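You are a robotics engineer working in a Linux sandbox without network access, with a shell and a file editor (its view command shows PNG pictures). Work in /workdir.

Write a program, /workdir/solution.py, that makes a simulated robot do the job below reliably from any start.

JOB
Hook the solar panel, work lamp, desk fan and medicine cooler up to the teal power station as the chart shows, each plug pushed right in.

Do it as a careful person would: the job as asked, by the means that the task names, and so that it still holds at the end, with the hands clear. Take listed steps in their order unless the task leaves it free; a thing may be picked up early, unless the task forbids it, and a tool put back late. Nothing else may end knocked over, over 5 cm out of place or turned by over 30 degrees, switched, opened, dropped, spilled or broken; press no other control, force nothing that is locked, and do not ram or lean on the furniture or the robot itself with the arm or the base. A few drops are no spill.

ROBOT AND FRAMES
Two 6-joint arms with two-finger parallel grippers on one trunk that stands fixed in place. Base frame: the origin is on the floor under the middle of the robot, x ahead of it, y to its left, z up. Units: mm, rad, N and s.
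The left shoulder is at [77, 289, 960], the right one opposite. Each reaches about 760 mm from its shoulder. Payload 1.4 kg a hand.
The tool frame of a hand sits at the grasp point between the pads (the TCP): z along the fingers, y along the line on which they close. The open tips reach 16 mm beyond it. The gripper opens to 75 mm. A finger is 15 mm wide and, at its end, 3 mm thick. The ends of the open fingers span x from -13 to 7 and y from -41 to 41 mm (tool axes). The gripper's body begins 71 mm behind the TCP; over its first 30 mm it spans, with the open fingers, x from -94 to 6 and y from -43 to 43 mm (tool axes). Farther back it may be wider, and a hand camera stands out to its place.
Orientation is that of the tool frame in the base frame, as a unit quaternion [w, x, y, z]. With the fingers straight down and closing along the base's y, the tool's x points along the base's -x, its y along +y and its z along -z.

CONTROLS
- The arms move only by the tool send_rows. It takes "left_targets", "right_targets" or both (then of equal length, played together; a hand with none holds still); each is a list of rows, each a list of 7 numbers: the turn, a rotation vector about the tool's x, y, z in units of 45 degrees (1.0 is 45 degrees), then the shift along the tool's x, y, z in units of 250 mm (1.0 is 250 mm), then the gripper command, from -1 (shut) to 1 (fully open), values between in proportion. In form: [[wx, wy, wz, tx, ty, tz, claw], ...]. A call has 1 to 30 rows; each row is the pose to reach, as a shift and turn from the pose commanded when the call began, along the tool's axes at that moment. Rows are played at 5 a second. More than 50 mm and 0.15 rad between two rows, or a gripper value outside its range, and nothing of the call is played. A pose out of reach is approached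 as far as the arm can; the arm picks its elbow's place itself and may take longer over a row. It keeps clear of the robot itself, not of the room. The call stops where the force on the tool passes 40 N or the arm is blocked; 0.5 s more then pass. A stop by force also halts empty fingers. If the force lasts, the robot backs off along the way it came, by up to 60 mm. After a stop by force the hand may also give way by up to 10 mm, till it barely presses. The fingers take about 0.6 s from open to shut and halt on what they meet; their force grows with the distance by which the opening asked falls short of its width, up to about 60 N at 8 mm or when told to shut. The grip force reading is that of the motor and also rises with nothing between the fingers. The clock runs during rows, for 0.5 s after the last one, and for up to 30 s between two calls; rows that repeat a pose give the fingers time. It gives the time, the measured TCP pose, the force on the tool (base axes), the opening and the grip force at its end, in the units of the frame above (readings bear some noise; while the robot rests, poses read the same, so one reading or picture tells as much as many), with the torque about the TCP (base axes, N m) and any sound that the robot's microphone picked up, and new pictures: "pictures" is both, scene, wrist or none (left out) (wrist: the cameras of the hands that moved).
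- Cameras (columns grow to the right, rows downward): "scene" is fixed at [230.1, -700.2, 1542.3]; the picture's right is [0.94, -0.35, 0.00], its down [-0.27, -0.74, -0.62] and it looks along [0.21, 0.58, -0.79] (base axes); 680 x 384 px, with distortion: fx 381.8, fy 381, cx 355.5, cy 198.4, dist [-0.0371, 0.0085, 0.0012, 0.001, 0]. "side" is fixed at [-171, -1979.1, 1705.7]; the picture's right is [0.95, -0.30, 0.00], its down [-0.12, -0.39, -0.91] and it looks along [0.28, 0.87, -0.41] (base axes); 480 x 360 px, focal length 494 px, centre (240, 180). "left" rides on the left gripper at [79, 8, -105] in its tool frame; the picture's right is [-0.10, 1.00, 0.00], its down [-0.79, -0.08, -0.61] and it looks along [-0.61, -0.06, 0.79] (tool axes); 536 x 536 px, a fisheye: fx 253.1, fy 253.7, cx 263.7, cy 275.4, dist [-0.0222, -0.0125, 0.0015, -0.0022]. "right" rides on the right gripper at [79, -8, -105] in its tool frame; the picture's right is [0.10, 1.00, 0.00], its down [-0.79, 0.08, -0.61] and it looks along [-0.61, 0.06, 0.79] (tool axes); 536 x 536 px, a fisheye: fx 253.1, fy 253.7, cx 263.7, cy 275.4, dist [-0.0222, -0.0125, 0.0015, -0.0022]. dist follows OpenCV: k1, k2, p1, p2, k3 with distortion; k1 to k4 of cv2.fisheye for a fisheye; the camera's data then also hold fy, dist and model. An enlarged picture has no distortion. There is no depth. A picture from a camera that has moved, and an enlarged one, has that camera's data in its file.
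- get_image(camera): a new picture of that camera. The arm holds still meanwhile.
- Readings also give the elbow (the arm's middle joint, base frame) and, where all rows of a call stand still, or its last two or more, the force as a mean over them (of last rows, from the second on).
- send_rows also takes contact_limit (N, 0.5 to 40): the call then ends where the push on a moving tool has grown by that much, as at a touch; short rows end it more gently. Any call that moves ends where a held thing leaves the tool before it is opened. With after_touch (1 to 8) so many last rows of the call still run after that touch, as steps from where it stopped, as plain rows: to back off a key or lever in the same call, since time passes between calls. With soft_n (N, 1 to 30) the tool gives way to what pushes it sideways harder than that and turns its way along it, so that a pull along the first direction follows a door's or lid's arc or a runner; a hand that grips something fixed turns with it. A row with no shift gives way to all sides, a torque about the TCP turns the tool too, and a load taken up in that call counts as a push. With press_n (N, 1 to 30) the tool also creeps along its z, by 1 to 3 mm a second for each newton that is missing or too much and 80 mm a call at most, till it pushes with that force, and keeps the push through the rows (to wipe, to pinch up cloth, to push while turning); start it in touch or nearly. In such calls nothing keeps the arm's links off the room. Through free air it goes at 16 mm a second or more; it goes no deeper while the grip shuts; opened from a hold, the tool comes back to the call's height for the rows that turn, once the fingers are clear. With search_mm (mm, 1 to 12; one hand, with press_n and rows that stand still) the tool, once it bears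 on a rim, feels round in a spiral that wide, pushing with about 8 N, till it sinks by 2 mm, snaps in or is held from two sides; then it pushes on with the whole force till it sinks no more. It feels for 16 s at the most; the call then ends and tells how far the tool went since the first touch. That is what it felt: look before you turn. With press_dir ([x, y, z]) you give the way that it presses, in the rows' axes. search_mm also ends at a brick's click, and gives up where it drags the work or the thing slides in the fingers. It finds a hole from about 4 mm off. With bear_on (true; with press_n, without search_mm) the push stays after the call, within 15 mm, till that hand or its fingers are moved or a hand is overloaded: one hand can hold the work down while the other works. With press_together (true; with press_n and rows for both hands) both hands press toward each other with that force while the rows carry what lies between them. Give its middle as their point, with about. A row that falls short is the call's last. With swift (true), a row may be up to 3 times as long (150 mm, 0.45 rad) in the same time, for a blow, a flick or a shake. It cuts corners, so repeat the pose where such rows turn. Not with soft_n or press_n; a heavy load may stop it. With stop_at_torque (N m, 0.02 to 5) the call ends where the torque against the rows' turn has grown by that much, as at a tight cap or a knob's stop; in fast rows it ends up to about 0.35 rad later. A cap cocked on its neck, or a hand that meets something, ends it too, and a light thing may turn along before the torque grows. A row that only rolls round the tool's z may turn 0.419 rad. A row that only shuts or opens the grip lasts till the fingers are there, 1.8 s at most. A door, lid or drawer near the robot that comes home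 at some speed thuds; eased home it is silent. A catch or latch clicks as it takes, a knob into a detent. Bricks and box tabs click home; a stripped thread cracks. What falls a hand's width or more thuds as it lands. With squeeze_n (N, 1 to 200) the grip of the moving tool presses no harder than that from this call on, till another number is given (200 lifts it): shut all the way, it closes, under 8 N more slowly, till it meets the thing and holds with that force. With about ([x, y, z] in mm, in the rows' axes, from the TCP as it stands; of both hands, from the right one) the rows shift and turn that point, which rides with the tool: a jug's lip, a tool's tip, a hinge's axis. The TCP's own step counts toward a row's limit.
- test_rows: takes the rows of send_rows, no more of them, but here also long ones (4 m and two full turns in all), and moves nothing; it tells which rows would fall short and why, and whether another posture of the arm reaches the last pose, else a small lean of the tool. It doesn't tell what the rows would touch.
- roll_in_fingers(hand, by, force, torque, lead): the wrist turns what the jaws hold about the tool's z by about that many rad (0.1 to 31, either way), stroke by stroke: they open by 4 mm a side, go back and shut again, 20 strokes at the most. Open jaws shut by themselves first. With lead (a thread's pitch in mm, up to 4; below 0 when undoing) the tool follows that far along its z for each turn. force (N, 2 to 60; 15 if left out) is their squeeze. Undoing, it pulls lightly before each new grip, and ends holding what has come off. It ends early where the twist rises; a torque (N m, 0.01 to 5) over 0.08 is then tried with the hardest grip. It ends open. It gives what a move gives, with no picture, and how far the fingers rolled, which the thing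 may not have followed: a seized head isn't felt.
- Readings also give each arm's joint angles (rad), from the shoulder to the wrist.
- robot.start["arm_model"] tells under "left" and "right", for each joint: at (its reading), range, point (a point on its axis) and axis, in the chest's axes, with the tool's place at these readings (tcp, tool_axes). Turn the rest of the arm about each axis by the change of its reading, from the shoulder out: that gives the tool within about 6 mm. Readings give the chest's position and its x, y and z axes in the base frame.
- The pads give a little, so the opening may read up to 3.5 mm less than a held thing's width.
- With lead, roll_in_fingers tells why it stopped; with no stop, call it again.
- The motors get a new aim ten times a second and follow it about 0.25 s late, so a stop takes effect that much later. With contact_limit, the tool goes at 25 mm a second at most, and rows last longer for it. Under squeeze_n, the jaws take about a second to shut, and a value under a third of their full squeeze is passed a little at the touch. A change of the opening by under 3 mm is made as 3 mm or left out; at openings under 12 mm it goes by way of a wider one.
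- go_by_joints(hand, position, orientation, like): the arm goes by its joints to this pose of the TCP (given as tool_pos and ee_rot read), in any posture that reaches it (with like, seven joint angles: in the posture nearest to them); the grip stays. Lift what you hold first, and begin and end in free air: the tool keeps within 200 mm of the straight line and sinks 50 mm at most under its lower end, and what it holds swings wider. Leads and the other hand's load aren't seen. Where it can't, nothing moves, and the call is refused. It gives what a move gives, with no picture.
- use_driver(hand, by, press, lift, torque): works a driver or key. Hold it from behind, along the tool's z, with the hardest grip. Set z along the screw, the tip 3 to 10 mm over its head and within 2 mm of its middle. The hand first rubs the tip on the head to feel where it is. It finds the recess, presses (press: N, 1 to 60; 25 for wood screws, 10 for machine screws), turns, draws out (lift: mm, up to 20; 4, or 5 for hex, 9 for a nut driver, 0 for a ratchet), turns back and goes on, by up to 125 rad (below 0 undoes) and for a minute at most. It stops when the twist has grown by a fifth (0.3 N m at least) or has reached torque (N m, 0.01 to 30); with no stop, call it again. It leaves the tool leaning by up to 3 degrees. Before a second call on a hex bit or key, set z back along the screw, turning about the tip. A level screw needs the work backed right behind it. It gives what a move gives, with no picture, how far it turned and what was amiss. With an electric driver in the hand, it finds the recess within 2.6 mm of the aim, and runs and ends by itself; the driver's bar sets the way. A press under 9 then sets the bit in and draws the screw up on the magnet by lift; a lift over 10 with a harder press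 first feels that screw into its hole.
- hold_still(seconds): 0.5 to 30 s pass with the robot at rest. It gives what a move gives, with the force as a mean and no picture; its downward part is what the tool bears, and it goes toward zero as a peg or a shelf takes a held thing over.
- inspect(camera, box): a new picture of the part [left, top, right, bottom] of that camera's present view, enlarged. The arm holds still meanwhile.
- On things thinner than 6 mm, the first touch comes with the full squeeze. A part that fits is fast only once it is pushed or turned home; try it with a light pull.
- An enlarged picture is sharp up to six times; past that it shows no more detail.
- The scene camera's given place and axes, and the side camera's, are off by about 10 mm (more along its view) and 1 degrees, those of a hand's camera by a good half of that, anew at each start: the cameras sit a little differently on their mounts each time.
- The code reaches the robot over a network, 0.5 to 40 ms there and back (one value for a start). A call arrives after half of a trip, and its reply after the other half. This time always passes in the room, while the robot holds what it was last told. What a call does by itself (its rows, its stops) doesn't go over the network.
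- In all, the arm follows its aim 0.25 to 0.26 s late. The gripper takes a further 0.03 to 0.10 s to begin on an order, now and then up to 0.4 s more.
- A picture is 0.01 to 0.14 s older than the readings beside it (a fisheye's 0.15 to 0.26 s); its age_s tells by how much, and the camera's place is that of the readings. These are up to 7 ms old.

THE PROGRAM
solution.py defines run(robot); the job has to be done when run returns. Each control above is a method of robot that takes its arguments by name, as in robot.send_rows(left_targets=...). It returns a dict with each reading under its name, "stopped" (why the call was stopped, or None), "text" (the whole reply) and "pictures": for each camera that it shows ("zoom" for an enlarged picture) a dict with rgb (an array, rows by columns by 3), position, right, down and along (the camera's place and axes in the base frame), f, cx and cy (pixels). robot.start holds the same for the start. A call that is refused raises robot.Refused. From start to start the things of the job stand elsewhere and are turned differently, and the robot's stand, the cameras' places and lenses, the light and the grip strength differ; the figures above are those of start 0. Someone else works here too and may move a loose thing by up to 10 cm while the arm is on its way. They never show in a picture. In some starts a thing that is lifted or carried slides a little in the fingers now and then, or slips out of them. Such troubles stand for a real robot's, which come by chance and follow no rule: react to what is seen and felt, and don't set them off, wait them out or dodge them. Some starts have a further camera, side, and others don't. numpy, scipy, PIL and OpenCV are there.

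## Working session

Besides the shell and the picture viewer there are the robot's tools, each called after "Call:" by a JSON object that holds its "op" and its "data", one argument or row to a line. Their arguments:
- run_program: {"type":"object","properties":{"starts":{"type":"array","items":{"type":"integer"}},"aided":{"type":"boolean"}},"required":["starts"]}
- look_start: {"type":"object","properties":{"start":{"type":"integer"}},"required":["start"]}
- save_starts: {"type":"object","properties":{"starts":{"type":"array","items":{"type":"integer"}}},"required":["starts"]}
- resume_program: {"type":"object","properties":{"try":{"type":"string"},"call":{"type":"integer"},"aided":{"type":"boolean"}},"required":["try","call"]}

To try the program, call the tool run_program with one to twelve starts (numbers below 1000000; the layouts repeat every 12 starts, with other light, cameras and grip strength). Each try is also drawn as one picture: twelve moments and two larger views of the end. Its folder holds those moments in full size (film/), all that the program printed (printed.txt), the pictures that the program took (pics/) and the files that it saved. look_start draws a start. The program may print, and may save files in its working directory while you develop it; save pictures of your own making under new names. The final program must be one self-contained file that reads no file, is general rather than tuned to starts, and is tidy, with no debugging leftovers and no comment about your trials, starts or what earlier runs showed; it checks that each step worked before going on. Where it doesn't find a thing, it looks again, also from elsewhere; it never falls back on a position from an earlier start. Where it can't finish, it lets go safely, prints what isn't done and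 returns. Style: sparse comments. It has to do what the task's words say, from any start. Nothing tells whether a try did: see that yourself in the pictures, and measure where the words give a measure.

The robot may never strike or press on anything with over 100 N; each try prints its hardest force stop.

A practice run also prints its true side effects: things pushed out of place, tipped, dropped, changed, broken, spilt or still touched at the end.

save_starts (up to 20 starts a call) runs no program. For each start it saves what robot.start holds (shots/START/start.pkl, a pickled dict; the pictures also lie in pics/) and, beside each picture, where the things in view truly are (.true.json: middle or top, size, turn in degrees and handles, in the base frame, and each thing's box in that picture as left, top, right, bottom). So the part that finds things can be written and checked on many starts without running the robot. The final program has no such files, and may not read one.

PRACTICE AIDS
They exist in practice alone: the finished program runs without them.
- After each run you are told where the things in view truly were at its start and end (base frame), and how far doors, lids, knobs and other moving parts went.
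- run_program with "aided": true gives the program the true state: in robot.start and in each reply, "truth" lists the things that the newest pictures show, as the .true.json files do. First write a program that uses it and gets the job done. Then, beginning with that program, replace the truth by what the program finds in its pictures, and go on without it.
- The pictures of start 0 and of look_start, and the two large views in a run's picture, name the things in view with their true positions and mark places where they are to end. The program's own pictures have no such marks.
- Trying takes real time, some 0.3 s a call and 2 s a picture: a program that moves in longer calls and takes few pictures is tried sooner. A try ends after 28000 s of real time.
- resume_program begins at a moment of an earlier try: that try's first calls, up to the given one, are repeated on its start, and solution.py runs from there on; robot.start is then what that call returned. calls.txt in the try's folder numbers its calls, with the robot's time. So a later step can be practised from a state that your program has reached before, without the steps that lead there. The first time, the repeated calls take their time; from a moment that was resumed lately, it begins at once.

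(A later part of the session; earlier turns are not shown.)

```bash
cd /workdir && cat src/e_sockets.py; sed -n 1,250p src/f_job.py
```

```text
# ---------------------------------------------------------------- sockets

SOCKET_Z = MAT_Z + 35.5  # a socket's frame is at its mouth, x into the device
HOLES = {"round": (6.5, 6.5), "slim": (9.5, 3.8), "wide": (13.2, 5.6)}
RIM = 0.85
# Per device: the colour of its front, the push that it safely stands by its own weight,
# and boxes round it (front, back, right, left, top) in its frame.
DEVICES = {
    "power station": ("dark", 12, [(0, 130, -105, 105, 87), (45, 85, -70, 70, 121)]),
    "solar panel": ("dark", 8, [(0, 170, -48, 112, 28), (12, 170, -48, 112, 70), (35, 170, -48, 112, 140),
                                (80, 170, -48, 112, 250)]),
    "work lamp": ("yellow", 7, [(0, 110, -43, 43, 28), (25, 90, -43, 43, 110)]),
    "desk fan": ("white", 7, [(0, 110, -50, 50, 28), (25, 90, -55, 55, 137)]),
    "medicine cooler": ("blue", 12, [(0, 170, -84, 41, 90)]),
}
# The chart, in the order of work: label, device, place along its front, kind of plug, lead.
CHART = [
    ("SOLAR OUT", "solar panel", 0, "round", "yellow"), ("SOLAR IN", "power station", 75, "round", "yellow"),
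    ("12 V IN", "medicine cooler", 0, "round", "red"), ("12 V OUT", "power station", -75, "round", "red"),
    ("LAMP 5 V", "work lamp", 0, "slim", "white"), ("USB 1", "power station", 25, "wide", "white"),
    ("FAN 5 V", "desk fan", 0, "slim", "blue"), ("USB 2", "power station", -25, "wide", "blue"),
]


def face_grid(right, left, bottom, top, step):
    z, y = np.mgrid[bottom:top + 1e-6:step, right:left + 1e-6:step]
    return np.dstack([0 * y, y, z])


def details(grey, step, mask=None):
    """The picture without its shading; with a mask, only the fine details of what that lets through."""
    image = np.sqrt(np.maximum(grey, 0))
    if mask is None:
        return blur(image, 0.3 / step) - blur(image, 5 / step)
    mask = np.ones_like(image) * mask
    fine, coarse = (blur(image * mask, size / step) / (blur(mask, size / step) + 1e-4) for size in (0.3, 1.5))
    return (fine - coarse) * mask


def socket_scores(grey, kind, step):
    """How much each pixel of an upright picture of a front looks like a socket: in a dark, and in a light front."""
    _, y, z = np.abs(face_grid(-13, 13, -8, 8, step)).transpose(2, 0, 1)
    width, height = HOLES[kind]
    outside = np.hypot(y, z) - width / 2 if kind == "round" else np.maximum(y - width / 2, z - height / 2)
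    hole, ring = (np.clip(0.5 - (outside - edge) / step, 0, 1).astype(np.float32) for edge in (0, RIM))
    image, scores = details(grey, step), []
    spread = np.sqrt(np.maximum(cv2.blur(image ** 2, y.shape[::-1]) - cv2.blur(image, y.shape[::-1]) ** 2, 0) + 0.01)
    for front, rim in ((0.3, 1.0), (1.0, 0.8)):
        stencil = details(blur(0.1 + front * (1 - ring) + rim * (ring - hole), 0.3 / step), step)
        stencil = (stencil - stencil.mean()) / stencil.std() / stencil.size
        scores.append(cv2.filter2D(image, -1, stencil) / spread)
    return np.array(scores)


def front_colour(rgb, dark):
    r, g, b = rgb / (rgb.max() + 15)
    return "yellow" if min(r, g) - b > 0.3 else "blue" if b - r > 0.25 else "dark" if dark else "white"


def spot_sockets(view):
    """What looks like a socket at the sockets' height: (kind, colour of the front, place, score)."""
    eye, rgb, spots = view.pose[:3, 3], balanced(view.rgb), []
    for x in np.arange(400, 700, 40):
        if x < eye[0] + 130:
            continue
        band = 12 + 25 * (eye[2] - SOCKET_Z) / (x - eye[0])
        grid = face_grid(-220, 220, -band, band, 0.5) + [x, eye[1], SOCKET_Z]
        pixels = view.pixels(grid)
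        picture = lookup(rgb, pixels)
        places = eye + (grid - eye) * (SOCKET_Z - eye[2]) / (grid[..., 2:] - eye[2])
        usable = cv2.erode(view.shows(pixels).astype(np.uint8), np.ones((21, 35))) * (np.abs(places[..., 0] - x) < 25)
        for kind in HOLES:
            scores = socket_scores(picture.mean(2), kind, 0.5)
            score = scores.max(0)
            for i, j in np.argwhere((score * usable > 0.55) & (score == cv2.dilate(score, np.ones((15, 25))))):
                around = np.median(picture[i - 14:i + 15, max(j - 24, 0):j + 25].reshape(-1, 3), 0)
                spots.append((kind, front_colour(around, scores[0, i, j] == score[i, j]), places[i, j], score[i, j]))
    return spots


class Device:
    def __init__(self, name):
        self.name, self.pose, self.sockets = name, None, []
        self.colour, self.stands, self.boxes = DEVICES[name]

    def slanted(self, push):
        """The devices are light: a push that also bears down keeps them from sliding."""
        return np.array([push, 0, -max(min(push, 2), push - self.stands)])

    def place_by(self, spots):
        """Put the device where the spots fit its free sockets best. Tells whether they do."""
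        free = [socket for socket in self.sockets if not socket.filled]
        spots = [spot for spot in spots if spot[1] == self.colour]
        old = 0.0 if self.pose is None else heading_of(self.pose)
        headings = np.arange(-24, 25, 2) * DEG if len(free) > 1 else [old]
        poses = [level(place, heading) @ frame([0, -socket.offset, 0]) for kind, _, place, score in spots
                 for socket in free for heading in headings if kind == socket.kind and score > 0.65]

        def fit(pose):
            return np.mean([max([score - (norm(carry(pose, [0, socket.offset, 0]) - place) / 20) ** 2
                                 for kind, _, place, score in spots if kind == socket.kind] + [0]) for socket in free])

        best = max(poses, key=fit, default=None)
        log('place', self.name, None if best is None else (best[:2, 3], round(heading_of(best) / DEG), round(fit(best), 2)))
        if best is None or fit(best) < 0.68:
            return False
        self.pose = best
        return True

    def distance(self, points):
        """From each point to the device with the plugs that are in it."""
        local = carry(inv(self.pose), points)
        boxes = self.boxes + [(-40, 0, s.offset - 9, s.offset + 9, 7) for s in self.sockets if s.filled]
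        beyond = [np.maximum([front, right, -99] - local, local - [back, left, top])
                  for front, back, right, left, top in boxes]
        return np.min(norm(np.maximum(beyond, 0), axis=-1) + np.minimum(np.max(beyond, -1), 0), 0)


class Socket:
    STEP = 0.25
    LABEL = (-36, 36, -9, 23)

    def __init__(self, label, device, offset, kind, colour):
        self.label, self.device, self.offset, self.kind, self.colour = label, device, offset, kind, colour
        self.filled, self.done, self.face = False, False, None  # a plug is in it; it has snapped home
        device.sockets.append(self)

    @property
    def pose(self):
        return self.device.pose @ frame([0, self.offset, 0])

    @pose.setter
    def pose(self, pose):
        self.device.pose = pose @ frame([0, -self.offset, 0])

    def ray_in(self, view, reach=18, turns=(0,)):
        """The way from the camera to the socket's hole, if that shows within reach of where it should be."""
        grid, found = face_grid(*(reach + 15) * np.array([-1, 1, -1, 1]), self.STEP), []
        for degrees in turns:
            pose = self.pose @ level((0, 0, 0), degrees * DEG)
            grey = lookup(view.grey, view.pixels(carry(pose, grid)))
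            scores = socket_scores(grey, self.kind, self.STEP).max(0)[60:-60, 60:-60]
            z, y = peak_of(scores) * self.STEP - reach
            found.append((scores.max(), carry(pose, [0, y, z])))
        score, place = max(found, key=lambda entry: entry[0])
        log('ray', self.label, score)
        return unit(place - view.pose[:3, 3]) if score > 0.68 else None

    def measure(self, views):
        """Place the socket from two pictures and remember its label. Tells whether both show it."""
        rays, eyes = [self.ray_in(view, turns=(-18, 0, 18)) for view in views], [view.pose[:3, 3] for view in views]
        if any(ray is None for ray in rays):
            return False
        across = [np.eye(3) - np.outer(ray, ray) for ray in rays]
        place = np.linalg.solve(sum(across) + np.diag([0, 0, 0.25]),
                                sum(a @ eye for a, eye in zip(across, eyes)) + [0, 0, 0.25 * SOCKET_Z])
        mouths = [eye + ray * (ray @ (place - eye)) for eye, ray in zip(eyes, rays)]
        label = face_grid(-32, 32, 8, 24, self.STEP)

        def likeness(heading):
            a, b = (details(lookup(view.grey, view.pixels(carry(level(mouth, heading), label))), self.STEP)
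                    for view, mouth in zip(views, mouths))
            return np.sum(a * b) / norm(a) / norm(b)

        scores = np.array([likeness(heading * DEG) for heading in range(-30, 31, 2)])
        heading = (2 * peak_of(scores)[0] - 30) * DEG
        log('measure', self.label, place, place - self.pose[:3, 3], heading / DEG, scores.max())
        if scores.max() < 0.6:
            return False
        self.pose, self.face = level(place, heading), (views[0], level(mouths[0], heading))
        return True

    def follow(self, view, plug, reach):
        """Correct the socket's place by what a picture shows of its label beside the fingers. Returns the likeness."""
        grid = face_grid(*(self.LABEL + reach * np.array([-1, 1, -1, 1])), self.STEP)
        pixels = view.pixels(carry(self.pose, grid))
        hidden = np.vstack([body_of(plug.kind) * [1, 1.25, 1.25], [(-BODY, y, z) for y in (-30, 30) for z in (0, -30)]])
        clear = cv2.erode(view.clear, np.ones((7, 7)))
        cv2.fillConvexPoly(clear, cv2.convexHull(view.pixels(carry(plug.pose, hidden)).astype(np.int32)), 0)
        mask = (view.shows(pixels) * lookup(clear, pixels) > 0.99).astype(np.float32)
        seen = details(lookup(view.grey, pixels), self.STEP, mask)
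        known, pose = self.face
        face = details(lookup(known.grey, known.pixels(carry(pose, face_grid(*self.LABEL, self.STEP)))), self.STEP, 1)
        product, energy, known_energy = (cv2.matchTemplate(a, b, cv2.TM_CCORR) for a, b in
                                         ((seen, face), (seen ** 2, np.ones_like(face)), (mask, face ** 2)))
        scores = product / np.sqrt((energy + 100) * (known_energy + 100))
        z, y = peak_of(scores) * self.STEP - reach
        log('follow', round(y, 2), round(z, 2), scores.max())
        self.dbg = (seen, face)  #dev
        if scores.max() > 0.5:
            self.pose = self.pose @ frame([0, y, z])
        return scores.max()
# ---------------------------------------------------------------- the job

TILT = 48 * DEG  # the hand's body clears a device's front, and its camera the mat
PARTED = 32.0
PADS_GIVE = 1.05
CARRY_Z = MAT_Z + 70
HIGH_Z = MAT_Z + 160
SPAN = 398.0  # between a lead's plugs when one begins to drag the other
PUSHES = [6, 9, 12, 15, 17, 19, 21, 23, 25, 27, 29]
PECKS = [(0, 0.3), (0, 1.2), (1.0, -0.6), (-1.0, -0.6)]
ROCKING = np.array([(0, 0), (2.5, 0), (2.5, 0), (0.5, 1.2), (0.5, -1.2), (-1.5, 0), (0, 0), (0, 0)])  # nose down, left


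def grasp_of(kind, tilt=TILT, flip=0, roll=0.0, lift=0.7):
    """The hand's pose in the frame of a lying plug, its fingertips lift over the mat."""
    height = 5.5 * np.sin(tilt) + 15.7 * np.cos(tilt) + lift + 17 * abs(roll) - KINDS[kind][1] / 2
    middle = level([-BODY / 2, 0, 0], flip * np.pi) @ frame(axes=turn([roll, 0, 0]))
    return middle @ tool_at((-11 * np.sin(tilt), 0, height), 0, tilt)


def opening_for(plug):
    return 20 if plug.kind == "cord" else KINDS[plug.kind][0] + 10 if plug.crowded else PARTED


def trail(tail, first, last, span=SPAN):
    """Where a lead's tail comes to lie when it is drawn along from first to last."""
    for head in np.linspace(first, last, 15):
        tail = head + unit(tail - head) * min(norm(tail - head), span)
    return tail


class Job:
    def __init__(self, robot):
        self.arms = [Arm(robot, side) for side in ("left", "right")]
        self.devices = {name: Device(name) for name in DEVICES}
        self.station = self.devices["power station"]
        self.sockets = [Socket(label, self.devices[name], *rest) for label, name, *rest in CHART]
        self.area, self.top, self.open_ground = AREA, None, None
        self.tilt, self.lean = TILT, 55 * DEG

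    def lead(self, colour):
        """A lead's sockets: the device's, then the station's."""
        return [socket for socket in self.sockets if socket.colour == colour]

    # ------------------------------------------------------------ moving

    def distance(self, points):
        """From each point to the nearest device, or to what may lie on the table beyond the leads' ends."""
        inside = np.ptp(self.area[:, 1]) / 2 + 95 - np.abs(points[:, 1] - self.area[:, 1].mean())
        return np.min([device.distance(points) for device in self.devices.values() if device.pose is not None]
                      + [np.maximum(inside, points[:, 2] - MAT_Z - 45)], 0)

    def clearance(self, arm, pose):
        """From the hand at this pose, and from its wrist, to the nearest device."""
        wrist = arm.chain(arm.solve(frame(-arm.shift) @ pose))[1][3:5] + arm.shift
        distances = self.distance(np.vstack([wrist, carry(pose, hand_points(PARTED))]))
        return min(distances[:2].min() - WRIST_RADIUS, distances[2:].min())

    def can(self, arm, pose):
        return arm.room(pose) > 0.08 and all(arm.room(lifted) > 0.03 and self.clearance(arm, lifted) > 5
                                             for lifted in (pose, frame([0, 0, 55]) @ pose))

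    def travel(self, arm, goal, height, **options):
        """Go to goal by way of this height, drawing back from the devices as far as it takes."""
        for other in self.arms:
            if other is not arm and norm(other.pose[:3, 3] - parking(other)[:3, 3]) > 60:
                self.travel_alone(other, parking(other), HIGH_Z)
        self.travel_alone(arm, goal, height, **options)

    def travel_alone(self, arm, goal, height, **options):
        ends = [arm.pose, goal]
        margin = min(15, *(self.clearance(arm, pose) - 1 for pose in ends))
        room = min(0.15, *(arm.room(pose) - 0.02 for pose in ends))
        for back in (0, 20, 40, 70, 100):
            route = [frame([-back, 0, max(height - pose[2, 3], 0)]) @ pose for pose in ends] + [goal]
            poses = [pose for a, b in zip(ends[:1] + route, route) for pose in between(a, b, 20)]
            if all(self.clearance(arm, pose) > margin and arm.room(pose) > room for pose in poses):
                break
        arm.go(*route, **options)

    def nearer_arm(self, y):
        return self.arms[0] if y > 0 else self.arms[1]

    # ------------------------------------------------------------ looking

    def prepare(self, aside=0):
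        """Look round, calibrate the arms and find the area where the leads lie."""
        self.arms[1].go(parking(self.arms[1]))
        shots = tour(self.arms[0], aside) + tour(self.arms[1], aside)
        [keep('tour', v, side=a.side) for a, v in shots]  #dev
        calibrate(self.arms, shots)
        top = TopView([view for _, view in shots if view.pose[2, 2] < -0.7])
        places = [plug.middle[:2] for colour in TINTS for plug in top.plugs(colour)[:2]
                  if plug.score > (0.92 if colour == "white" else 0.85)]
        if len(places) < 3:
            raise Trouble("the leads were not found")
        places = [place for place in places if abs(place[0] - np.median(places, 0)[0]) < 120]
        self.area = np.array([np.min(places, 0), np.max(places, 0)])
        log('area', self.area.ravel(), len(places))
        for arm in self.arms:
            arm.opening = PARTED

    def find_devices(self, wanted):
        """Look along the row for these devices' sockets; a second time from other places."""
        spots = []
        for x, shift in ((self.area[0, 0] + 50, 0), (self.area[0, 0] + 10, 75)):
            posts = np.linspace(self.area[1, 1] - 100, self.area[0, 1] + 100, 5)
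            if len(wanted) == 1 and wanted[0].pose is not None:
                posts = wanted[0].pose[1, 3] + np.array([50, -50])
            for y in posts + shift:
                arm = self.nearer_arm(y)
                self.travel(arm, tool_at((x, y, MAT_Z + 128), 0, 38 * DEG), MAT_Z + 128, settle=2)
                view = arm.zoom(np.array([x + 160, y - shift / 2, SOCKET_Z]), 330)
                keep('front', view)
                spots += spot_sockets(view)
            missing = []
            for device in wanted:
                own = [spot for spot in spots if device is self.station or self.station.pose is None
                       or self.station.distance(spot[2]) > 25]
                if not device.place_by(own):
                    missing.append(device.name)
            if not missing:
                return
        raise Trouble("not found: " + ", ".join(missing))

    def look_from_above(self, x, y, z):
        arm = self.nearer_arm(y)
        pose = tool_at((x + 60, y, z), 0, 10 * DEG)
        while self.clearance(arm, pose) < 30 or arm.room(pose) < 0.4 and pose[0, 3] > x + 5:
            pose[0, 3] -= 10
        self.travel(arm, pose, HIGH_Z, settle=2)
        return arm

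    def survey(self, elsewhere):
        posts = np.linspace(self.area[1, 1] - 60, self.area[0, 1] + 60, 5 if elsewhere else 4)
        x = self.area[:, 0].mean() - (60 if elsewhere else 25)
        views = [self.look_from_above(x, y, MAT_Z + 200).look() for y in posts]
        self.top = TopView(views)
        [keep('top', v) for v in views]  #dev
        fronts = sorted(tuple(carry(device.pose, [0, y, 0])[1::-1]) for device in self.devices.values()
                        for y in device.boxes[0][2:4])
        x, y, _ = self.top.grid.transpose(2, 0, 1)
        self.open_ground = (x < np.interp(y, *np.transpose(fronts)) - 4) & (x > self.area[0, 0] - 80)
        self.open_ground &= (y > self.area[0, 1] - 110) & (y < self.area[1, 1] + 110)

    def examine(self, plug):
        """The plug as a close look shows it, for each kind that it may be of."""
        view = self.look_from_above(*plug.middle[:2], HIGH_Z).zoom(plug.middle, 110)
        near = TopView([view], plug.middle[:2] + [[-60], [60]])
        rough = (near.plugs(plug.colour, norm(near.grid - plug.middle, axis=2) < 20) or [plug])[0]
        foreign = (near.others(plug.colour) > 0.6) & (norm(near.grid - carry(rough.pose, [5, 0, 0]), axis=2) > 11)
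        fits = {}
        for kind in {socket.kind for socket in self.lead(plug.colour) if not socket.filled}:
            guess = Plug(plug.colour, kind, lying(kind, rough.middle, heading_of(rough.pose)))
            fits[kind] = guess.fitted(view, [4.5, 2, 2, 0.3, 0.3])
            fits[kind].neighbours = near.grid[foreign]
            fits[kind].score += 0.12 * (rough is not plug and rough.score > 0.85)
        best = max(fits.values(), key=lambda fit: fit.score)  #dev
        keep('plug', view, colour=plug.colour, kind=best.kind, pose=best.pose)
        log('examine', plug.colour, plug.middle[:2], plug.score, '->', best.middle, round(heading_of(best.pose) / DEG), rough.score, [(f.kind, round(f.score, 2)) for f in fits.values()], 'crowded' * int(best.crowded), 'covered' * int(best.covered))
        return fits

    def loose_plugs(self, colour):
        """What the survey shows of a lead's loose plugs, best first."""
        seated = [carry(socket.pose, [-10, 0, -30]) for socket in self.lead(colour) if socket.filled]
        return [plug for plug in self.top.plugs(colour, self.open_ground)
                if all(norm(plug.middle - place) > 30 for place in seated)]

    def find_plugs(self, colour):
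        """A lead's loose plugs, the one toward its device first, and how many are missing."""
        found, kinds = [], [socket.kind for socket in self.lead(colour) if not socket.filled]
        for rough in self.loose_plugs(colour):
            fits = self.examine(rough)
            plug = max(fits.values(), key=lambda fit: fit.score)
            known = self.anchors(colour) + [other[plug.kind].middle[:2] for other in found]
            if plug.score > 0.55 and all(norm(plug.middle[:2] - place) > 25 for place in known):
                found.append(fits)
            if len(found) == len(kinds):
                break
        choices = [[fits[kind] for fits, kind in zip(found, order)] for order in permutations(kinds)]
        plugs = max(choices, key=lambda plugs: sum(plug.score for plug in plugs))
        return sorted(plugs, key=lambda plug: -self.across(colour, plug.middle)), len(kinds) - len(plugs)

    def measure(self, arm, socket):
        for _ in range(2):
            views = []
            for y in (90 * arm.sign, 0):
                self.travel(arm, socket.pose @ tool_at((-75, y, 60), 0, 40 * DEG), MAT_Z + 90, settle=2)
                views.insert(0, arm.zoom(socket.pose[:3, 3], 130))
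                keep('face', views[0], label=socket.label, pose=socket.pose)
            if socket.measure(views):
                return
            self.find_devices([socket.device])
        raise Trouble(f"the socket {socket.label} was not found")

    def looks_empty(self, arm, socket):
        view = arm.zoom(socket.pose[:3, 3], 130)
        keep('check', view, S=socket.pose)
        return socket.ray_in(view, 5) is not None

    # ------------------------------------------------------------ planning

    def pushers(self, socket):
        """The arms that can push a plug into this socket, the better one first."""
        rooms = {arm: arm.room(socket.pose @ grasp_of(socket.kind), socket.device.slanted(25)) for arm in self.arms}
        least = np.clip(max(rooms.values()), 0, 0.3)
        return [arm for arm in sorted(rooms, key=rooms.get, reverse=True) if rooms[arm] >= least]

    def across(self, colour, place):
        """How far a place lies from the station's middle toward this lead's device."""
        middle = self.station.pose[1, 3]
        return (place[1] - middle) * np.sign(self.lead(colour)[0].pose[1, 3] - middle)

    def lane(self, socket, points):
        """Whether these points will lie under the cord from this socket."""
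        x, y, _ = np.moveaxis(carry(inv(socket.pose), points), -1, 0)
        toward = np.sign(self.lead(socket.colour)[0].pose[1, 3] - self.station.pose[1, 3])
        return (np.abs(y - toward * (x / 25) ** 2) < 24) & (x > -190)

    def space(self, colour, keep_free=None):
        """A map of how good a place is for a plug: far from other leads, the devices and the table's edge."""
        taken = self.top.others(colour) > 0.6
        if keep_free:
            taken |= self.lane(keep_free, self.top.grid)
        distance = ndimage.distance_transform_edt(~taken & self.open_ground)
        return np.float32(np.minimum(distance, 40) - 0.3 * np.maximum(self.area[0, 0] + 40 - self.top.grid[..., 0], 0))

    def anchors(self, colour):
        return [carry(socket.pose, [-BODY / 2, 0, 0])[:2] for socket in self.lead(colour) if socket.filled]

    def holds(self, plug):
        """The arms and grasps that can take a lying plug, those whose fingers meet no other lead first."""
        def hindrance(grasp):
            points = carry(grasp, hand_points(opening_for(plug)))
            return plug.hindered(points[points[:, 2] < 25], 5) // 3

        lift = 3.0 if plug.crowded else 0.0 if plug.kind == "cord" else 1.0
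        grasps = [grasp_of(plug.kind, tilt * DEG, flip, roll * DEG, lift)
                  for roll in (0, 12, -12) for tilt in (0, 20, 40) for flip in (0, 1)]
        grasps[:6] = sorted(grasps[:6], key=hindrance)
        return [(arm, grasp) for grasp in grasps for arm in self.arms if self.can(arm, plug.pose @ grasp)]

    def plan_move(self, plug, socket, tail, keep_free, stretch):
        """An arm, a grasp and a free spot to lay the plug on so that it can be taken to its socket from there."""
        holds, space, anchors = self.holds(plug), self.space(plug.colour, keep_free), self.anchors(plug.colour)
        here, options = plug.middle[:2], []
        others = [other.middle[:2] for colour in TINTS if colour != plug.colour
                  for other in self.loose_plugs(colour)[:2] if other.score > 0.7]
        (x0, y0), (x1, y1) = self.area + [[0, -25], [0, 25]]
        for spot in np.mgrid[x0:x1:12, y0:y1:61j].reshape(2, -1).T:
```

```bash
cd /workdir && sed -n 250,660p src/f_job.py; cat e4.py dev.py
```

```text
        for spot in np.mgrid[x0:x1:12, y0:y1:61j].reshape(2, -1).T:
            backward = max((here - spot) @ plug.pose[:2, 0], 0)
            merit = self.top.at(space, spot) - (0.1 if keep_free else 0.02) * norm(spot - here) - 0.1 * backward
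            end = anchors[0] if anchors else here if tail is None else trail(tail.middle[:2], here, spot)
            if anchors and norm(spot - end) > SPAN - 50 or norm(spot - here) < 40 * plug.crowded:
                continue
            if tail is not None:
                short = min(self.across(plug.colour, end) + 35, self.across(plug.colour, spot) + 35, 0)
                merit += self.top.at(space, end) + 0.6 * short
            if stretch and anchors:
                merit += norm(spot - end)
            cord = np.linspace(spot, here - 80 * plug.pose[:2, 0], 30)
            merit -= sum(1.5 * max(35 - norm(cord - other, axis=1).min(), 0) for other in others)
            pulled = min(norm(spot - here) / 150, 1) * unit(spot - end) + 0.3 * plug.pose[:2, 0]
            for heading in np.arange(-120, 121, 15) * DEG:
                options.append((merit - 8 * wrap(heading - bearing(pulled)) ** 2, spot, heading))
        pushers = self.pushers(socket)
        for merit, spot, heading in sorted(options, key=lambda option: -option[0]) if holds else []:
            picks = [lying(plug.kind, spot, heading + swing * DEG) @ grasp_of(plug.kind) for swing in (-18, 18)]
            if keep_free or any(all(self.can(arm, pick) for pick in picks) for arm in pushers):
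                pose = lying(plug.kind, spot, heading)
                for arm, grasp in holds:
                    swing = heading_of(pose @ grasp) - heading_of(plug.pose @ grasp)
                    if abs(swing) < 150 * DEG and self.can(arm, pose @ grasp):
                        log('plan', arm.side, 'to', spot, round(heading / DEG), 'merit', merit, 'tail', None if tail is None else trail(tail.middle[:2], here, spot), 'tool z', (plug.pose @ grasp)[:3, 2], len(holds))
                        return arm, grasp, pose
        raise Snag(f"the {plug.colour} plug lies out of reach")

    # ------------------------------------------------------------ handling

    def straddle(self, arm, plug, goal):
        """Bring the open fingers down on both sides of a plug or cord."""
        arm.opening = opening_for(plug)
        self.travel(arm, frame([0, 0, 45]) @ goal, MAT_Z + 100)
        for learn in (0.9, 0.6, 0.6):
            arm.land(frame([0, 0, 18]) @ goal, (0, 0, 20), 6, learn)
            if norm(arm.pose[:3, 3] - goal[:3, 3] - [0, 0, 18]) < 2.5:
                break
        arm.land(goal, (0, 0, 20), 6)
        log('down', plug.pose[:3, :3].T @ (arm.pose - goal)[:3, 3], gap_between(arm.pose, goal)[3:] / DEG)
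        if arm.pose[2, 3] > goal[2, 3] + 5:
            raise Snag(f"something is in the way beside the {plug.colour} lead")

    def pick(self, arm, plug, grasp, flatten=False):
        """Grip a lying plug. Tells whether it lay flat, not on its side."""
        goal, (width, height, _) = plug.pose @ grasp, KINDS[plug.kind]
        self.straddle(arm, plug, frame([0, 0, 3 * flatten]) @ goal)
        if flatten:  # the cord may hold one end up: fingers that slide down its sides press the plug flat
            arm.grip(0, 4)
            arm.press([frame(np.r_[arm.pose[:2, 3], goal[2, 3]], goal[:3, :3])] * 2, plug.middle, (0, 0, -8))
            log('flat', carry(inv(plug.pose), arm.pose[:3, 3]) - grasp[:3, 3], gap_between(arm.pose, goal)[3:] / DEG, arm.force, arm.gap)
        arm.grip(0)
        for roll in (0, 0, 20, -20):  # gripping anew squares a plug that its cord has tipped
            if abs(arm.gap + PADS_GIVE - width) < 1 or not roll and arm.gap < width:
                break
            log('SQUARE', roll, arm.gap)
            arm.grip(width + 6)
            rolled = plug.pose @ frame([-2, 0, 3], turn([roll * DEG, 0, 0])) @ grasp
            if roll and self.can(arm, rolled):
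                arm.land(rolled, (0, 0, 6), 3)
            arm.grip(0, 4)
            arm.grip(0)
        log('grip', arm.gap, gap_between(arm.pose, goal)[:3])
        flat = abs(arm.gap + PADS_GIVE - width) < (1.3 if width == height else 1.0)
        if not flat and abs(arm.gap + PADS_GIVE - height) > 1:
            raise Snag(f"the fingers did not close on the {plug.colour} plug alone")
        hand = arm.pose
        x, _, z = carry(inv(hand), plug.pose[:3, 3])
        ahead = unit(hand[:3, :3].T @ plug.pose[:3, 0] * [1, 0, 1])
        left = np.array([0, np.sign(grasp[1, 1]), 0])
        arm.held = frame([x, 0, z], np.c_[ahead, left, np.cross(ahead, left)])
        return flat

    def take_cord(self, colour, cord):
        """Grip a cord at the first of these points that lies free. Returns the arm."""
        space = np.float32(ndimage.distance_transform_edt(self.top.others(colour) < 0.6))
        for before, spot, after in zip(cord, cord[2:], cord[4:]):
            piece = Plug(colour, "cord", lying("cord", spot, bearing(after - before)))
            for arm, grasp in self.holds(piece) if self.top.at(space, spot) > 18 else []:
                self.straddle(arm, piece, piece.pose @ grasp)
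                arm.grip(0, 15)
                log('cord', spot, arm.side, arm.gap)
                if not 1.5 < arm.gap < 7:
                    raise Trouble(f"the fingers did not close on the {colour} cord")
                return arm
        raise Trouble(f"the {colour} cord lies out of reach")

    def tip_over(self, arm, pose):
        """Put a plug that lay on its side down near this pose, leaning so far that it comes to lie flat."""
        self.lean = -self.lean  # the cord's twist lets it tip one way only
        for roll in (self.lean, -self.lean):
            for swing in (0, 30, -30, 60, -60, 90, -90):
                goal = pose @ level([0, 0, 12], swing * DEG) @ frame(axes=turn([roll, 0, 0])) @ inv(arm.held)
                goal[2, 3] += max(MAT_Z + 5 - carry(goal, hand_points(PARTED))[:, 2].min(), 0)
                if self.can(arm, goal):
                    log('TIP OVER', swing, roll, goal[:3, 3])
                    return self.lay(arm, goal)
        raise Snag("a plug lies on its side")

    def lay(self, arm, goal):
        self.travel(arm, frame([0, 0, 25]) @ goal, CARRY_Z, step=16)
        arm.land(frame([0, 0, 1]) @ goal, (0, 0, 20), 6)
        self.let_go(arm)

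    def let_go(self, arm):
        arm.held = None
        arm.grip(PARTED)
        hand = arm.pose
        if hand[2, 3] < CARRY_Z:
            arm.go(frame(-18 * hand[:3, 2]) @ hand, frame([0, 0, 45] - 22 * hand[:3, 2]) @ hand, step=12)

    def sight(self, arm, socket, reach):
        """See how the plug sits in the fingers and where the socket is, in one picture."""
        view = arm.zoom(carry(socket.pose, [-20, 0, 4]), 110)
        hand = arm.pose
        known = Plug(socket.colour, socket.kind, hand @ arm.held)
        steady, slid = (known.fitted(view, [0.8, 0.4, 0.4, *play], hand) for play in ((1, 1), (3, 5)))
        plug = slid if slid.score > steady.score + 0.04 else steady
        keep('own', view, colour=plug.colour, kind=plug.kind, pose=plug.pose, hand=hand, held=arm.held, S=socket.pose)
        log('sight', plug.score, gap_between(frame(), inv(plug.pose) @ hand @ arm.held) / [1, 1, 1, DEG, DEG, DEG])
        if plug.score < 0.55:
            raise Trouble(f"the {plug.colour} plug has slid in the fingers")
        arm.held = inv(hand) @ plug.pose
        if socket.follow(view, plug, reach) < 0.5:
            raise Trouble(f"the socket {socket.label} is not where it was")
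        self.choose_tilt(arm, socket)

    def seat_pose(self, arm, socket, place, rock=(0, 0)):
        """The hand's pose with the plug's tip at this place in the socket's frame."""
        hand = tool_at((0, 0, 0), rock[1] * DEG, self.tilt - rock[0] * DEG)
        return socket.pose @ frame(place - carry(hand @ arm.held, [KINDS[socket.kind][2], 0, 0])) @ hand

    def choose_tilt(self, arm, socket):
        """A plug jams with its nose up, so hold it a little nose down if the device leaves the hand room."""
        level_tilt = TILT - np.arcsin((tool_at((0, 0, 0), 0, TILT) @ arm.held)[2, 0])
        if abs(level_tilt - TILT) < 16 * DEG:
            for self.tilt in level_tilt + np.array([-1.2, -0.4, 0.4, 1.2]) * DEG:
                if self.clearance(arm, self.seat_pose(arm, socket, (KINDS[socket.kind][2], 0, 0))) > 0.5:
                    return
        raise Trouble(f"the {socket.colour} plug has turned in the fingers")

    def tip_place(self, arm, socket):
        return carry(inv(socket.pose) @ arm.pose @ arm.held, [KINDS[socket.kind][2], 0, 0])

    def approach(self, arm, socket, place, learn=0.0):
        """Bring the plug's tip along the socket's axis to this place. Returns by how much it missed sideways."""
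        arm.land(self.seat_pose(arm, socket, place), -20 * socket.pose[:3, 0], learn=learn)
        log('rehearsal' if learn else 'approach', self.tip_place(arm, socket))
        return (self.tip_place(arm, socket) - place)[1:]

    def bear(self, arm, socket, push, rocking=((0, 0),)):
        tip = self.tip_place(arm, socket)
        goals = [self.seat_pose(arm, socket, tip, rock) for rock in rocking]
        return arm.press(goals, carry(socket.pose, tip), socket.pose[:3, :3] @ socket.device.slanted(push))

    def push_home(self, arm, socket, most, sway=1.0):
        """Push harder step by step, and rock a plug that sticks. Returns how far it went in."""
        tips = []
        for push, rock in [(push, rock) for push in PUSHES if push <= most for rock in (False, True)]:
            if rock and (len(tips) < 2 or push < 15 and tips[-1][0] > tips[-2][0] + 0.55):
                continue
            stop = self.bear(arm, socket, push, sway * ROCKING if rock else ROCKING[:1])
            tips.append(self.tip_place(arm, socket))
            log('rock' if rock else 'push', push, tips[-1], arm.force, arm.heard)
            gain = tips[-1] - tips[0]
            missed = not socket.filled and gain[0] < 1 and (push >= 15 or norm(gain[1:]) > 4)
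            sagging = push >= 15 and (socket.filled or gain[0] > 2) and tips[-1][2] < tips[-3][2] - 2
            if arm.snapped or stop or missed or sagging or norm(gain) > KINDS[socket.kind][2]:
                break
        for less in (push / 2, 0):
            self.bear(arm, socket, less)
        return gain[0]

    def comes_away(self, arm, socket):
        """Try the plug with a light pull; a hard one would drag the device along."""
        tip = self.tip_place(arm, socket)
        arm.press([self.seat_pose(arm, socket, tip - [back, 0, 0]) for back in (4, 8, 12, 12)], tip, np.zeros(3))
        log('drawn', self.tip_place(arm, socket) - tip)
        return self.tip_place(arm, socket)[0] < tip[0] - 4

    def regrip(self, arm, socket, droop):
        """A plug that is part way in stays there, its rear drooping. Take it anew, deeper in the fingers."""
        x, y, _ = self.tip_place(arm, socket)
        plug = socket.pose @ frame([x, y, 0], turn([0, -droop, 0])) @ frame([-KINDS[socket.kind][2], 0, 0])
        grasp = frame([-1.5, 0, 0]) @ grasp_of(socket.kind, lift=-6)
        arm.held = None
        arm.grip(KINDS[socket.kind][0] + 10)
        for _ in range(2):
            arm.land(plug @ grasp, (-10, 0, 10), 6, 0.6)
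            log('reland', gap_between(arm.pose, plug @ grasp)[:3])
            if norm(gap_between(plug @ grasp, arm.pose)[:3]) < 1.5:
                break
        arm.held, self.tilt = inv(grasp), TILT - DEG
        arm.grip(0)
        log('regrip', np.array((x, y)), self.tip_place(arm, socket), arm.gap)

    def enter(self, arm, socket):
        """Aim the held plug at its socket and push, till it is at least part way in."""
        self.tilt, most = TILT, 19 if socket.kind == "round" else 25
        self.travel(arm, self.seat_pose(arm, socket, (-45, 0, 8)), CARRY_Z, step=16, settle=2)
        for peck in PECKS:
            self.sight(arm, socket, 7)
            for learn in (1.0, 0.6, 0.6):
                if norm(self.approach(arm, socket, (-4 - 6 * learn, *peck), learn)) < 1.5:
                    break
            self.sight(arm, socket, 3)
            self.approach(arm, socket, (-6, *peck), 0.5)
            arm.heard, miss = "", np.zeros(2)
            for _ in range(3):
                miss = self.approach(arm, socket, (2, *(peck - miss / 2))) - miss / 2
                if norm(miss) < 1.4:
                    break
            log('landed', peck, self.tip_place(arm, socket), gap_between(arm.pose, self.seat_pose(arm, socket, (0, 0, 0)))[3:] / DEG, 'tilt', self.tilt / DEG, 'clear', self.clearance(arm, self.seat_pose(arm, socket, (KINDS[socket.kind][2], 0, 0))))
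            gain, depth = self.push_home(arm, socket, most), self.tip_place(arm, socket)[0]
            if arm.snapped or gain > 2.5:
                socket.filled = True
                return
            if not self.comes_away(arm, socket):
                socket.filled = True
                self.push_home(arm, socket, most)
                return
            socket.pose = socket.pose @ frame([np.clip(depth - 2.5, 0, 3), 0, 0])
            arm.go(self.seat_pose(arm, socket, (-25, 0, 0)), step=5, settle=2)
        raise Trouble(f"the {socket.colour} plug did not go into {socket.label}")

    def insert(self, arm, socket):
        taken_at = arm.pose
        try:
            self.enter(arm, socket)
            for droop, most, sway in ((5, 23, 1), (5, 29, 1.5), (8, 29, 2), (2, 29, 2), (5, 29, 2.5)):
                if not arm.snapped:
                    self.regrip(arm, socket, droop * DEG)
                    self.push_home(arm, socket, most, sway)
        finally:
            if socket.filled:
                self.let_go(arm)
                socket.filled = not self.looks_empty(arm, socket)
                socket.done = socket.filled and arm.snapped
            elif arm.held is not None:  # back the way it came, so that the cord does not kink
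                arm.go(frame(-35 * socket.pose[:3, 0]) @ arm.pose, step=8)
                self.lay(arm, frame([0, 0, 1]) @ taken_at)

    def free_hands(self):
        """Lay what a hand holds down flat, away from the devices, and lift the hand clear."""
        for arm in self.arms:
            if arm.held is not None:
                hand = arm.pose
                plug = hand @ arm.held
                flat = level([*plug[:2, 3], MAT_Z + 7], heading_of(plug)) @ inv(arm.held)
                goal = flat if flat[2, 2] < hand[2, 2] else frame([0, 0, MAT_Z + 17 - hand[2, 3]]) @ hand
                goal[2, 3] = max(goal[2, 3], MAT_Z + 16)
                while self.clearance(arm, goal) < 60 and goal[0, 3] > self.area[0, 0]:
                    goal[0, 3] -= 5
                with suppress(Trouble):
                    arm.go(frame([0, 0, max(hand[2, 3] - goal[2, 3], 0)]) @ goal, goal, step=8, settle=1)
            if arm.opening < PARTED or arm.pose[2, 3] < CARRY_Z:
                with suppress(Trouble):
                    self.let_go(arm)

    # ------------------------------------------------------------ the steps

    def shift(self, plug, tail=None, keep_free=None, stretch=False):
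        socket = next(socket for socket in self.lead(plug.colour) if socket.kind == plug.kind and not socket.filled)
        log('MOVE', plug.colour, plug.kind, 'in the way' * bool(keep_free))
        arm, grasp, pose = self.plan_move(plug, socket, tail, keep_free, stretch)
        if self.pick(arm, plug, grasp):
            self.lay(arm, pose @ grasp)
        else:
            self.tip_over(arm, pose)

    def tug(self, plug):
        """Draw a plug into the open by its cord."""
        cord = self.top.cord_from(plug.colour, carry(plug.pose, [-BODY - 12, 0, 0]), heading_of(plug.pose) + np.pi)
        arm = self.take_cord(plug.colour, cord)
        hand, space, end, options = arm.pose, self.space(plug.colour), plug.middle[:2], []
        here = carry(hand, [0, 0, 13])[:2]
        for way in ways_of(bearing(here - end) + np.arange(-75, 76, 15) * DEG):
            for step in np.outer((50, 75, 100, 125), way):
                taut = any(norm(here + step - anchor) + norm(here - end) > SPAN for anchor in self.anchors(plug.colour))
                rest = trail(end, here, here + step, norm(here - end))
                if not taut and norm(rest - end) > 35 and self.can(arm, frame([*step, 0]) @ hand):
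                    options.append((self.top.at(space, rest) - 0.1 * norm(step), *step))
        log('TUG', here, max(options, default=None))
        if options:
            _, x, y = max(options)
            arm.go(*(frame(step) @ hand for step in ((0, 0, 8), (x, y, 8), (x, y, 2))), step=8)
        self.let_go(arm)

    def haul(self, colour):
        """Lift an end that hangs over the table's edge back on to the mat. Tells whether there was one."""
        places = self.top.grid[self.open_ground & (self.top.maps[colour] > 0.8)]
        cords = (self.top.cord_from(colour, place, 0) for place in places[places[:, 0] < self.area[0, 0] - 15][::5])
        cord = next((cord for cord in cords if cord[-1][0] > cord[0][0] + 70), None)
        if cord is None:
            return False
        arm = self.take_cord(colour, cord[4:])
        hand = arm.pose
        reach = (self.anchors(colour) or [hand[:2, 3] + [230, 0]])[0] - [20, 0] - hand[:2, 3]
        arc = [[*reach * (1 - np.cos(rise)), norm(reach) * np.sin(rise)] for rise in np.arange(5, 66, 15) * DEG]
        down = [[0.55 * reach[0], reach[1] + arm.sign * y, z] for y, z in ((30, 110), (130, 10))]
        poses = [frame(step) @ hand for step in arc + down]
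        log('HAUL', hand[:3, 3], reach, [(round(arm.room(pose), 2), round(self.clearance(arm, pose))) for pose in poses])
        arm.go(*(pose for pose in poses if arm.room(pose) > 0.03 and self.clearance(arm, pose) > 5), step=10)
        self.let_go(arm)
        return True

    def in_the_way(self, socket):
        """Another lead's plug that the cord from this socket of the station would come to lie on."""
        for colour in {other.colour for other in self.sockets if not other.filled} - {socket.colour}:
            for rough in self.loose_plugs(colour)[:2]:
                if socket.device is self.station and self.lane(socket, rough.middle):
                    plug = max(self.examine(rough).values(), key=lambda fit: fit.score)
                    if plug.score > 0.6:
                        return plug
        return None

    def advance(self, socket, history):
        """Do the next thing that this socket needs, and tell what that was."""
        self.survey(elsewhere=(history.count("failed") + history.count("snagged")) % 2)
        plug = self.in_the_way(socket) if len(history) < 2 else None
        if plug and not plug.covered:
            self.shift(plug, keep_free=socket)
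            return "cleared"
        plugs, missing = self.find_plugs(socket.colour)
        if missing and (history or not plugs) and history.count("hauled") < 2 and self.haul(socket.colour):
            return "hauled"
        if missing and (len(history) < 2 or all(plug.kind != socket.kind for plug in plugs)):
            raise Trouble(f"a {socket.colour} plug was not found")
        far = len(plugs) == 2 and self.across(socket.colour, plugs[1].middle) < -90 and history.count("brought") < 2
        if not far:
            plugs.sort(key=lambda plug: plug.kind != socket.kind)
        on_brink = len(plugs) == 2 and plugs[1].middle[0] < self.area[0, 0] - 15 and history.count("brought") < 3
        if on_brink and not far:
            plugs.reverse()
        plug, grasp = plugs[0], grasp_of(socket.kind)
        if plug.covered and history[-1:] != ["failed"] and history.count("tugged") < 3 or history[-2:] == ["snagged"] * 2:
            self.tug(plug)
            return "tugged"
        if far or on_brink:
            self.shift(*plugs)
            return "brought"
        arms = [arm for arm in self.pushers(socket) if self.can(arm, plug.pose @ grasp)]
        awkward = history[-2:] == ["failed"] * 2 or history[-1:] == ["on its side"]
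        if not arms or awkward or plug.crowded and history[-1:] != ["moved"]:
            self.shift(*plugs, stretch=awkward)
            return "moved"
        log('INSERT', socket.label, arms[0].side)
        self.measure(arms[0], socket)
        if not self.pick(arms[0], plug, grasp, flatten=True):
            arms[0].go(frame([0, 0, 2]) @ arms[0].pose, settle=1)
            self.let_go(arms[0])
            return "on its side"
        self.insert(arms[0], socket)
        return "pushed"

    def connect(self, socket):
        history = []
        while not socket.filled and len(history) < 12 and history.count("on its side") < 4:
            checkpoint(socket.label, self)
            try:
                history.append(self.advance(socket, history))
            except Trouble as trouble:
                log('TROUBLE', trouble)
                history.append("snagged" if isinstance(trouble, Snag) else "failed")
                self.free_hands()

    def recheck(self):
        for socket in sorted(self.sockets, key=lambda socket: socket.pose[1, 3]):
            if socket.done:
                arm = self.nearer_arm(socket.pose[1, 3])
                self.travel(arm, socket.pose @ tool_at((-80, 0, 70), 0, 40 * DEG), MAT_Z + 100, settle=2)
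                socket.filled = socket.done = not self.looks_empty(arm, socket)

    def work(self):
        for _ in range(2):
            for socket in self.sockets:
                self.connect(socket)
            self.recheck()
            if all(socket.done for socket in self.sockets):
                return

    def withdraw(self):
        self.free_hands()
        for arm in self.arms:
            with suppress(Trouble):
                self.travel_alone(arm, parking(arm), HIGH_Z)


def run(robot):
    job = Job(robot)
    try:
        try:
            job.prepare()
        except Trouble:
            job.prepare(aside=20)
        job.find_devices(list(job.devices.values()))
        job.work()
    except (Trouble, robot.Refused) as trouble:
        print("Stopped:", trouble)
    job.withdraw()
    for socket in job.sockets:
        if not socket.done:
            print(f"Not done: the {socket.colour} lead is not home in {socket.label} of the {socket.device.name}.")
def run(robot):
    robot=Spy(robot);t=time.time()
    try:
        if ARGS:
            Arm.squeeze=200;job=None
            for run_,call in zip(ARGS[::2],ARGS[1::2]):
                j=restore(run_,int(call),robot)
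                if abs(max(a.reply['time_s'] for a in j.arms)-robot.start['time_s'])<3: job=j;n=int(call)
            job.troubles=0;job.lean=55*DEG;_T[1]=n
            for d in job.devices.values(): d.stands=DEVICES[d.name][1]
        else:
            keep('start',start=robot.start)
            job=Job(robot);job.prepare();checkpoint('prepared',job)
        if job.station.pose is None: job.find_devices(list(job.devices.values()))
        job.work() if ARGS[-1:]!=["one"] else job.connect(next(s for s in job.sockets if not s.filled))
        job.withdraw()
        print('left:',[s.label for s in job.sockets if not s.done])
    except Exception: log(traceback.format_exc());print('CRASH')
    log('END real',time.time()-t)
import pickle, time, os, traceback
np.set_printoptions(precision=2, suppress=True, linewidth=250)
_LOG = [None]; _T = [0.0, 0]
def log(*a):
    a = [round(float(v), 2) if isinstance(v, (float, np.floating)) else v for v in a]; a = [' '.join(str(v).replace('np.float64', '').replace('array', '').split()) for v in a]
    print(f'[{_T[1]} {_T[0]:.0f}s]', *a, file=_LOG[0], flush=True)
class Spy:
    def __init__(s, robot):
        s._r = robot; s.start = robot.start; s.Refused = robot.Refused; _LOG[0] = open('log.txt', 'w'); s.truth = robot.start.get('truth')
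    def __getattr__(s, name):
        if name.startswith('_'): raise AttributeError(name)
        def f(**kw):
            r = getattr(s._r, name)(**kw); _T[1] += 1; _T[0] = r.get('time_s', _T[0])
            if r.get('truth'): s.truth = r['truth']
            odd = [l for l in r['text'].split('\n') if not l.startswith(('left_', 'right_', 'time_s', 'chest', 'left joints', 'right joints', 'stops so', 'head pan', 'hardest press', 'heard: snap')) and 'times; it has' not in l and l.strip()]
            if odd and name != 'get_image': log('REPLY', name, odd)
            return r
        return f
def pack(v):
    d = dict(v.__dict__); d['rgb'] = cv2.imencode('.png', v.rgb.astype(np.uint8))[1]; d['clear'] = cv2.imencode('.png', v.clear.astype(np.uint8))[1]; del d['grey']; return d
def unpack(d):
    v = View.__new__(View); v.__dict__.update(d); v.rgb = cv2.imdecode(d['rgb'], 1).astype(np.float32); v.clear = cv2.imdecode(d['clear'], 0).astype(np.float32); v.grey = v.rgb.mean(2); return v
def keep(tag, view=None, **kw):
    if _LOG[0] is None: return
    with open('keep.pkl', 'ab') as f: pickle.dump(dict(tag=tag, call=_T[1], view=pack(view) if view is not None else None, **kw), f)
def kept(run, tag=None):
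    out = []
    with open(f'/workdir/runs/{run}/keep.pkl', 'rb') as f:
        while True:
            try: d = pickle.load(f)
            except EOFError: return out
            if tag is None or d['tag'] == tag:
                if d['view'] is not None: d['view'] = unpack(d['view'])
                out.append(d)
class Fake:
    def __init__(s, start): s.start = start
import io
def checkpoint(tag, obj):
    if _LOG[0] is None: return
    class P(pickle.Pickler):
        def persistent_id(s, o):
            if isinstance(o, (Spy, Fake)): return 'robot'
            if isinstance(o, type) and o.__name__ in globals() and globals()[o.__name__] is o and o.__module__ == Spy.__module__: return o.__name__
            if isinstance(o, dict) and 'time_s' in o and 'pictures' in o: return ('reply', {k: v for k, v in o.items() if k not in ('pictures', 'truth')})
            if isinstance(o, View): return ('view', pack(o))
            if isinstance(o, TopView): return ('reply', None)
    b = io.BytesIO(); P(b).dump(obj)
    with open('check.pkl', 'ab') as f: pickle.dump((_T[1], tag, b.getvalue()), f)
    log('CHECKPOINT', tag)
def restore(run, call, robot):
    class U(pickle.Unpickler):
        def persistent_load(s, p):
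            if isinstance(p, tuple): return p[1] if p[0] == 'reply' else unpack(p[1])
            return robot if p == 'robot' else globals()[p]
    with open(f'/workdir/runs/{run}/check.pkl', 'rb') as f:
        while True:
            c, tag, b = pickle.load(f)
            if c == call: _T[1] = call; return U(io.BytesIO(b)).load()
def start_number(start):
    import glob
    for f in glob.glob('/workdir/cal/*.pkl'):
        d = pickle.load(open(f, 'rb'))
        if norm(np.array(d['key']) - start['pictures']['scene']['position']) < 0.01: return d
def cached_arms(robot):
    arms = [Arm(robot, s) for s in ('left', 'right')]
    for a, c in zip(arms, start_number(robot.start)['cal']): a.offsets, a.mount, a.shift = c
    return arms
def up(v): return np.ascontiguousarray(v.rgb[::-1, ::-1, ::-1].astype(np.uint8))
def draw_plug(im, v, p, col=(0, 255, 0)):
    h = cv2.convexHull(v.pixels(carry(p.pose, body_of(p.kind))).astype(np.float32))[:, 0]; n = np.array(v.grey.shape[::-1]) - 1
    cv2.polylines(im, [((n - h) * 8).astype(np.int32)], True, col, 1, cv2.LINE_AA, 3)
    cv2.circle(im, tuple(int(t) for t in n - v.pixels(carry(p.pose, [KINDS[p.kind][2], 0, 0]))), 3, col, -1); return im
```

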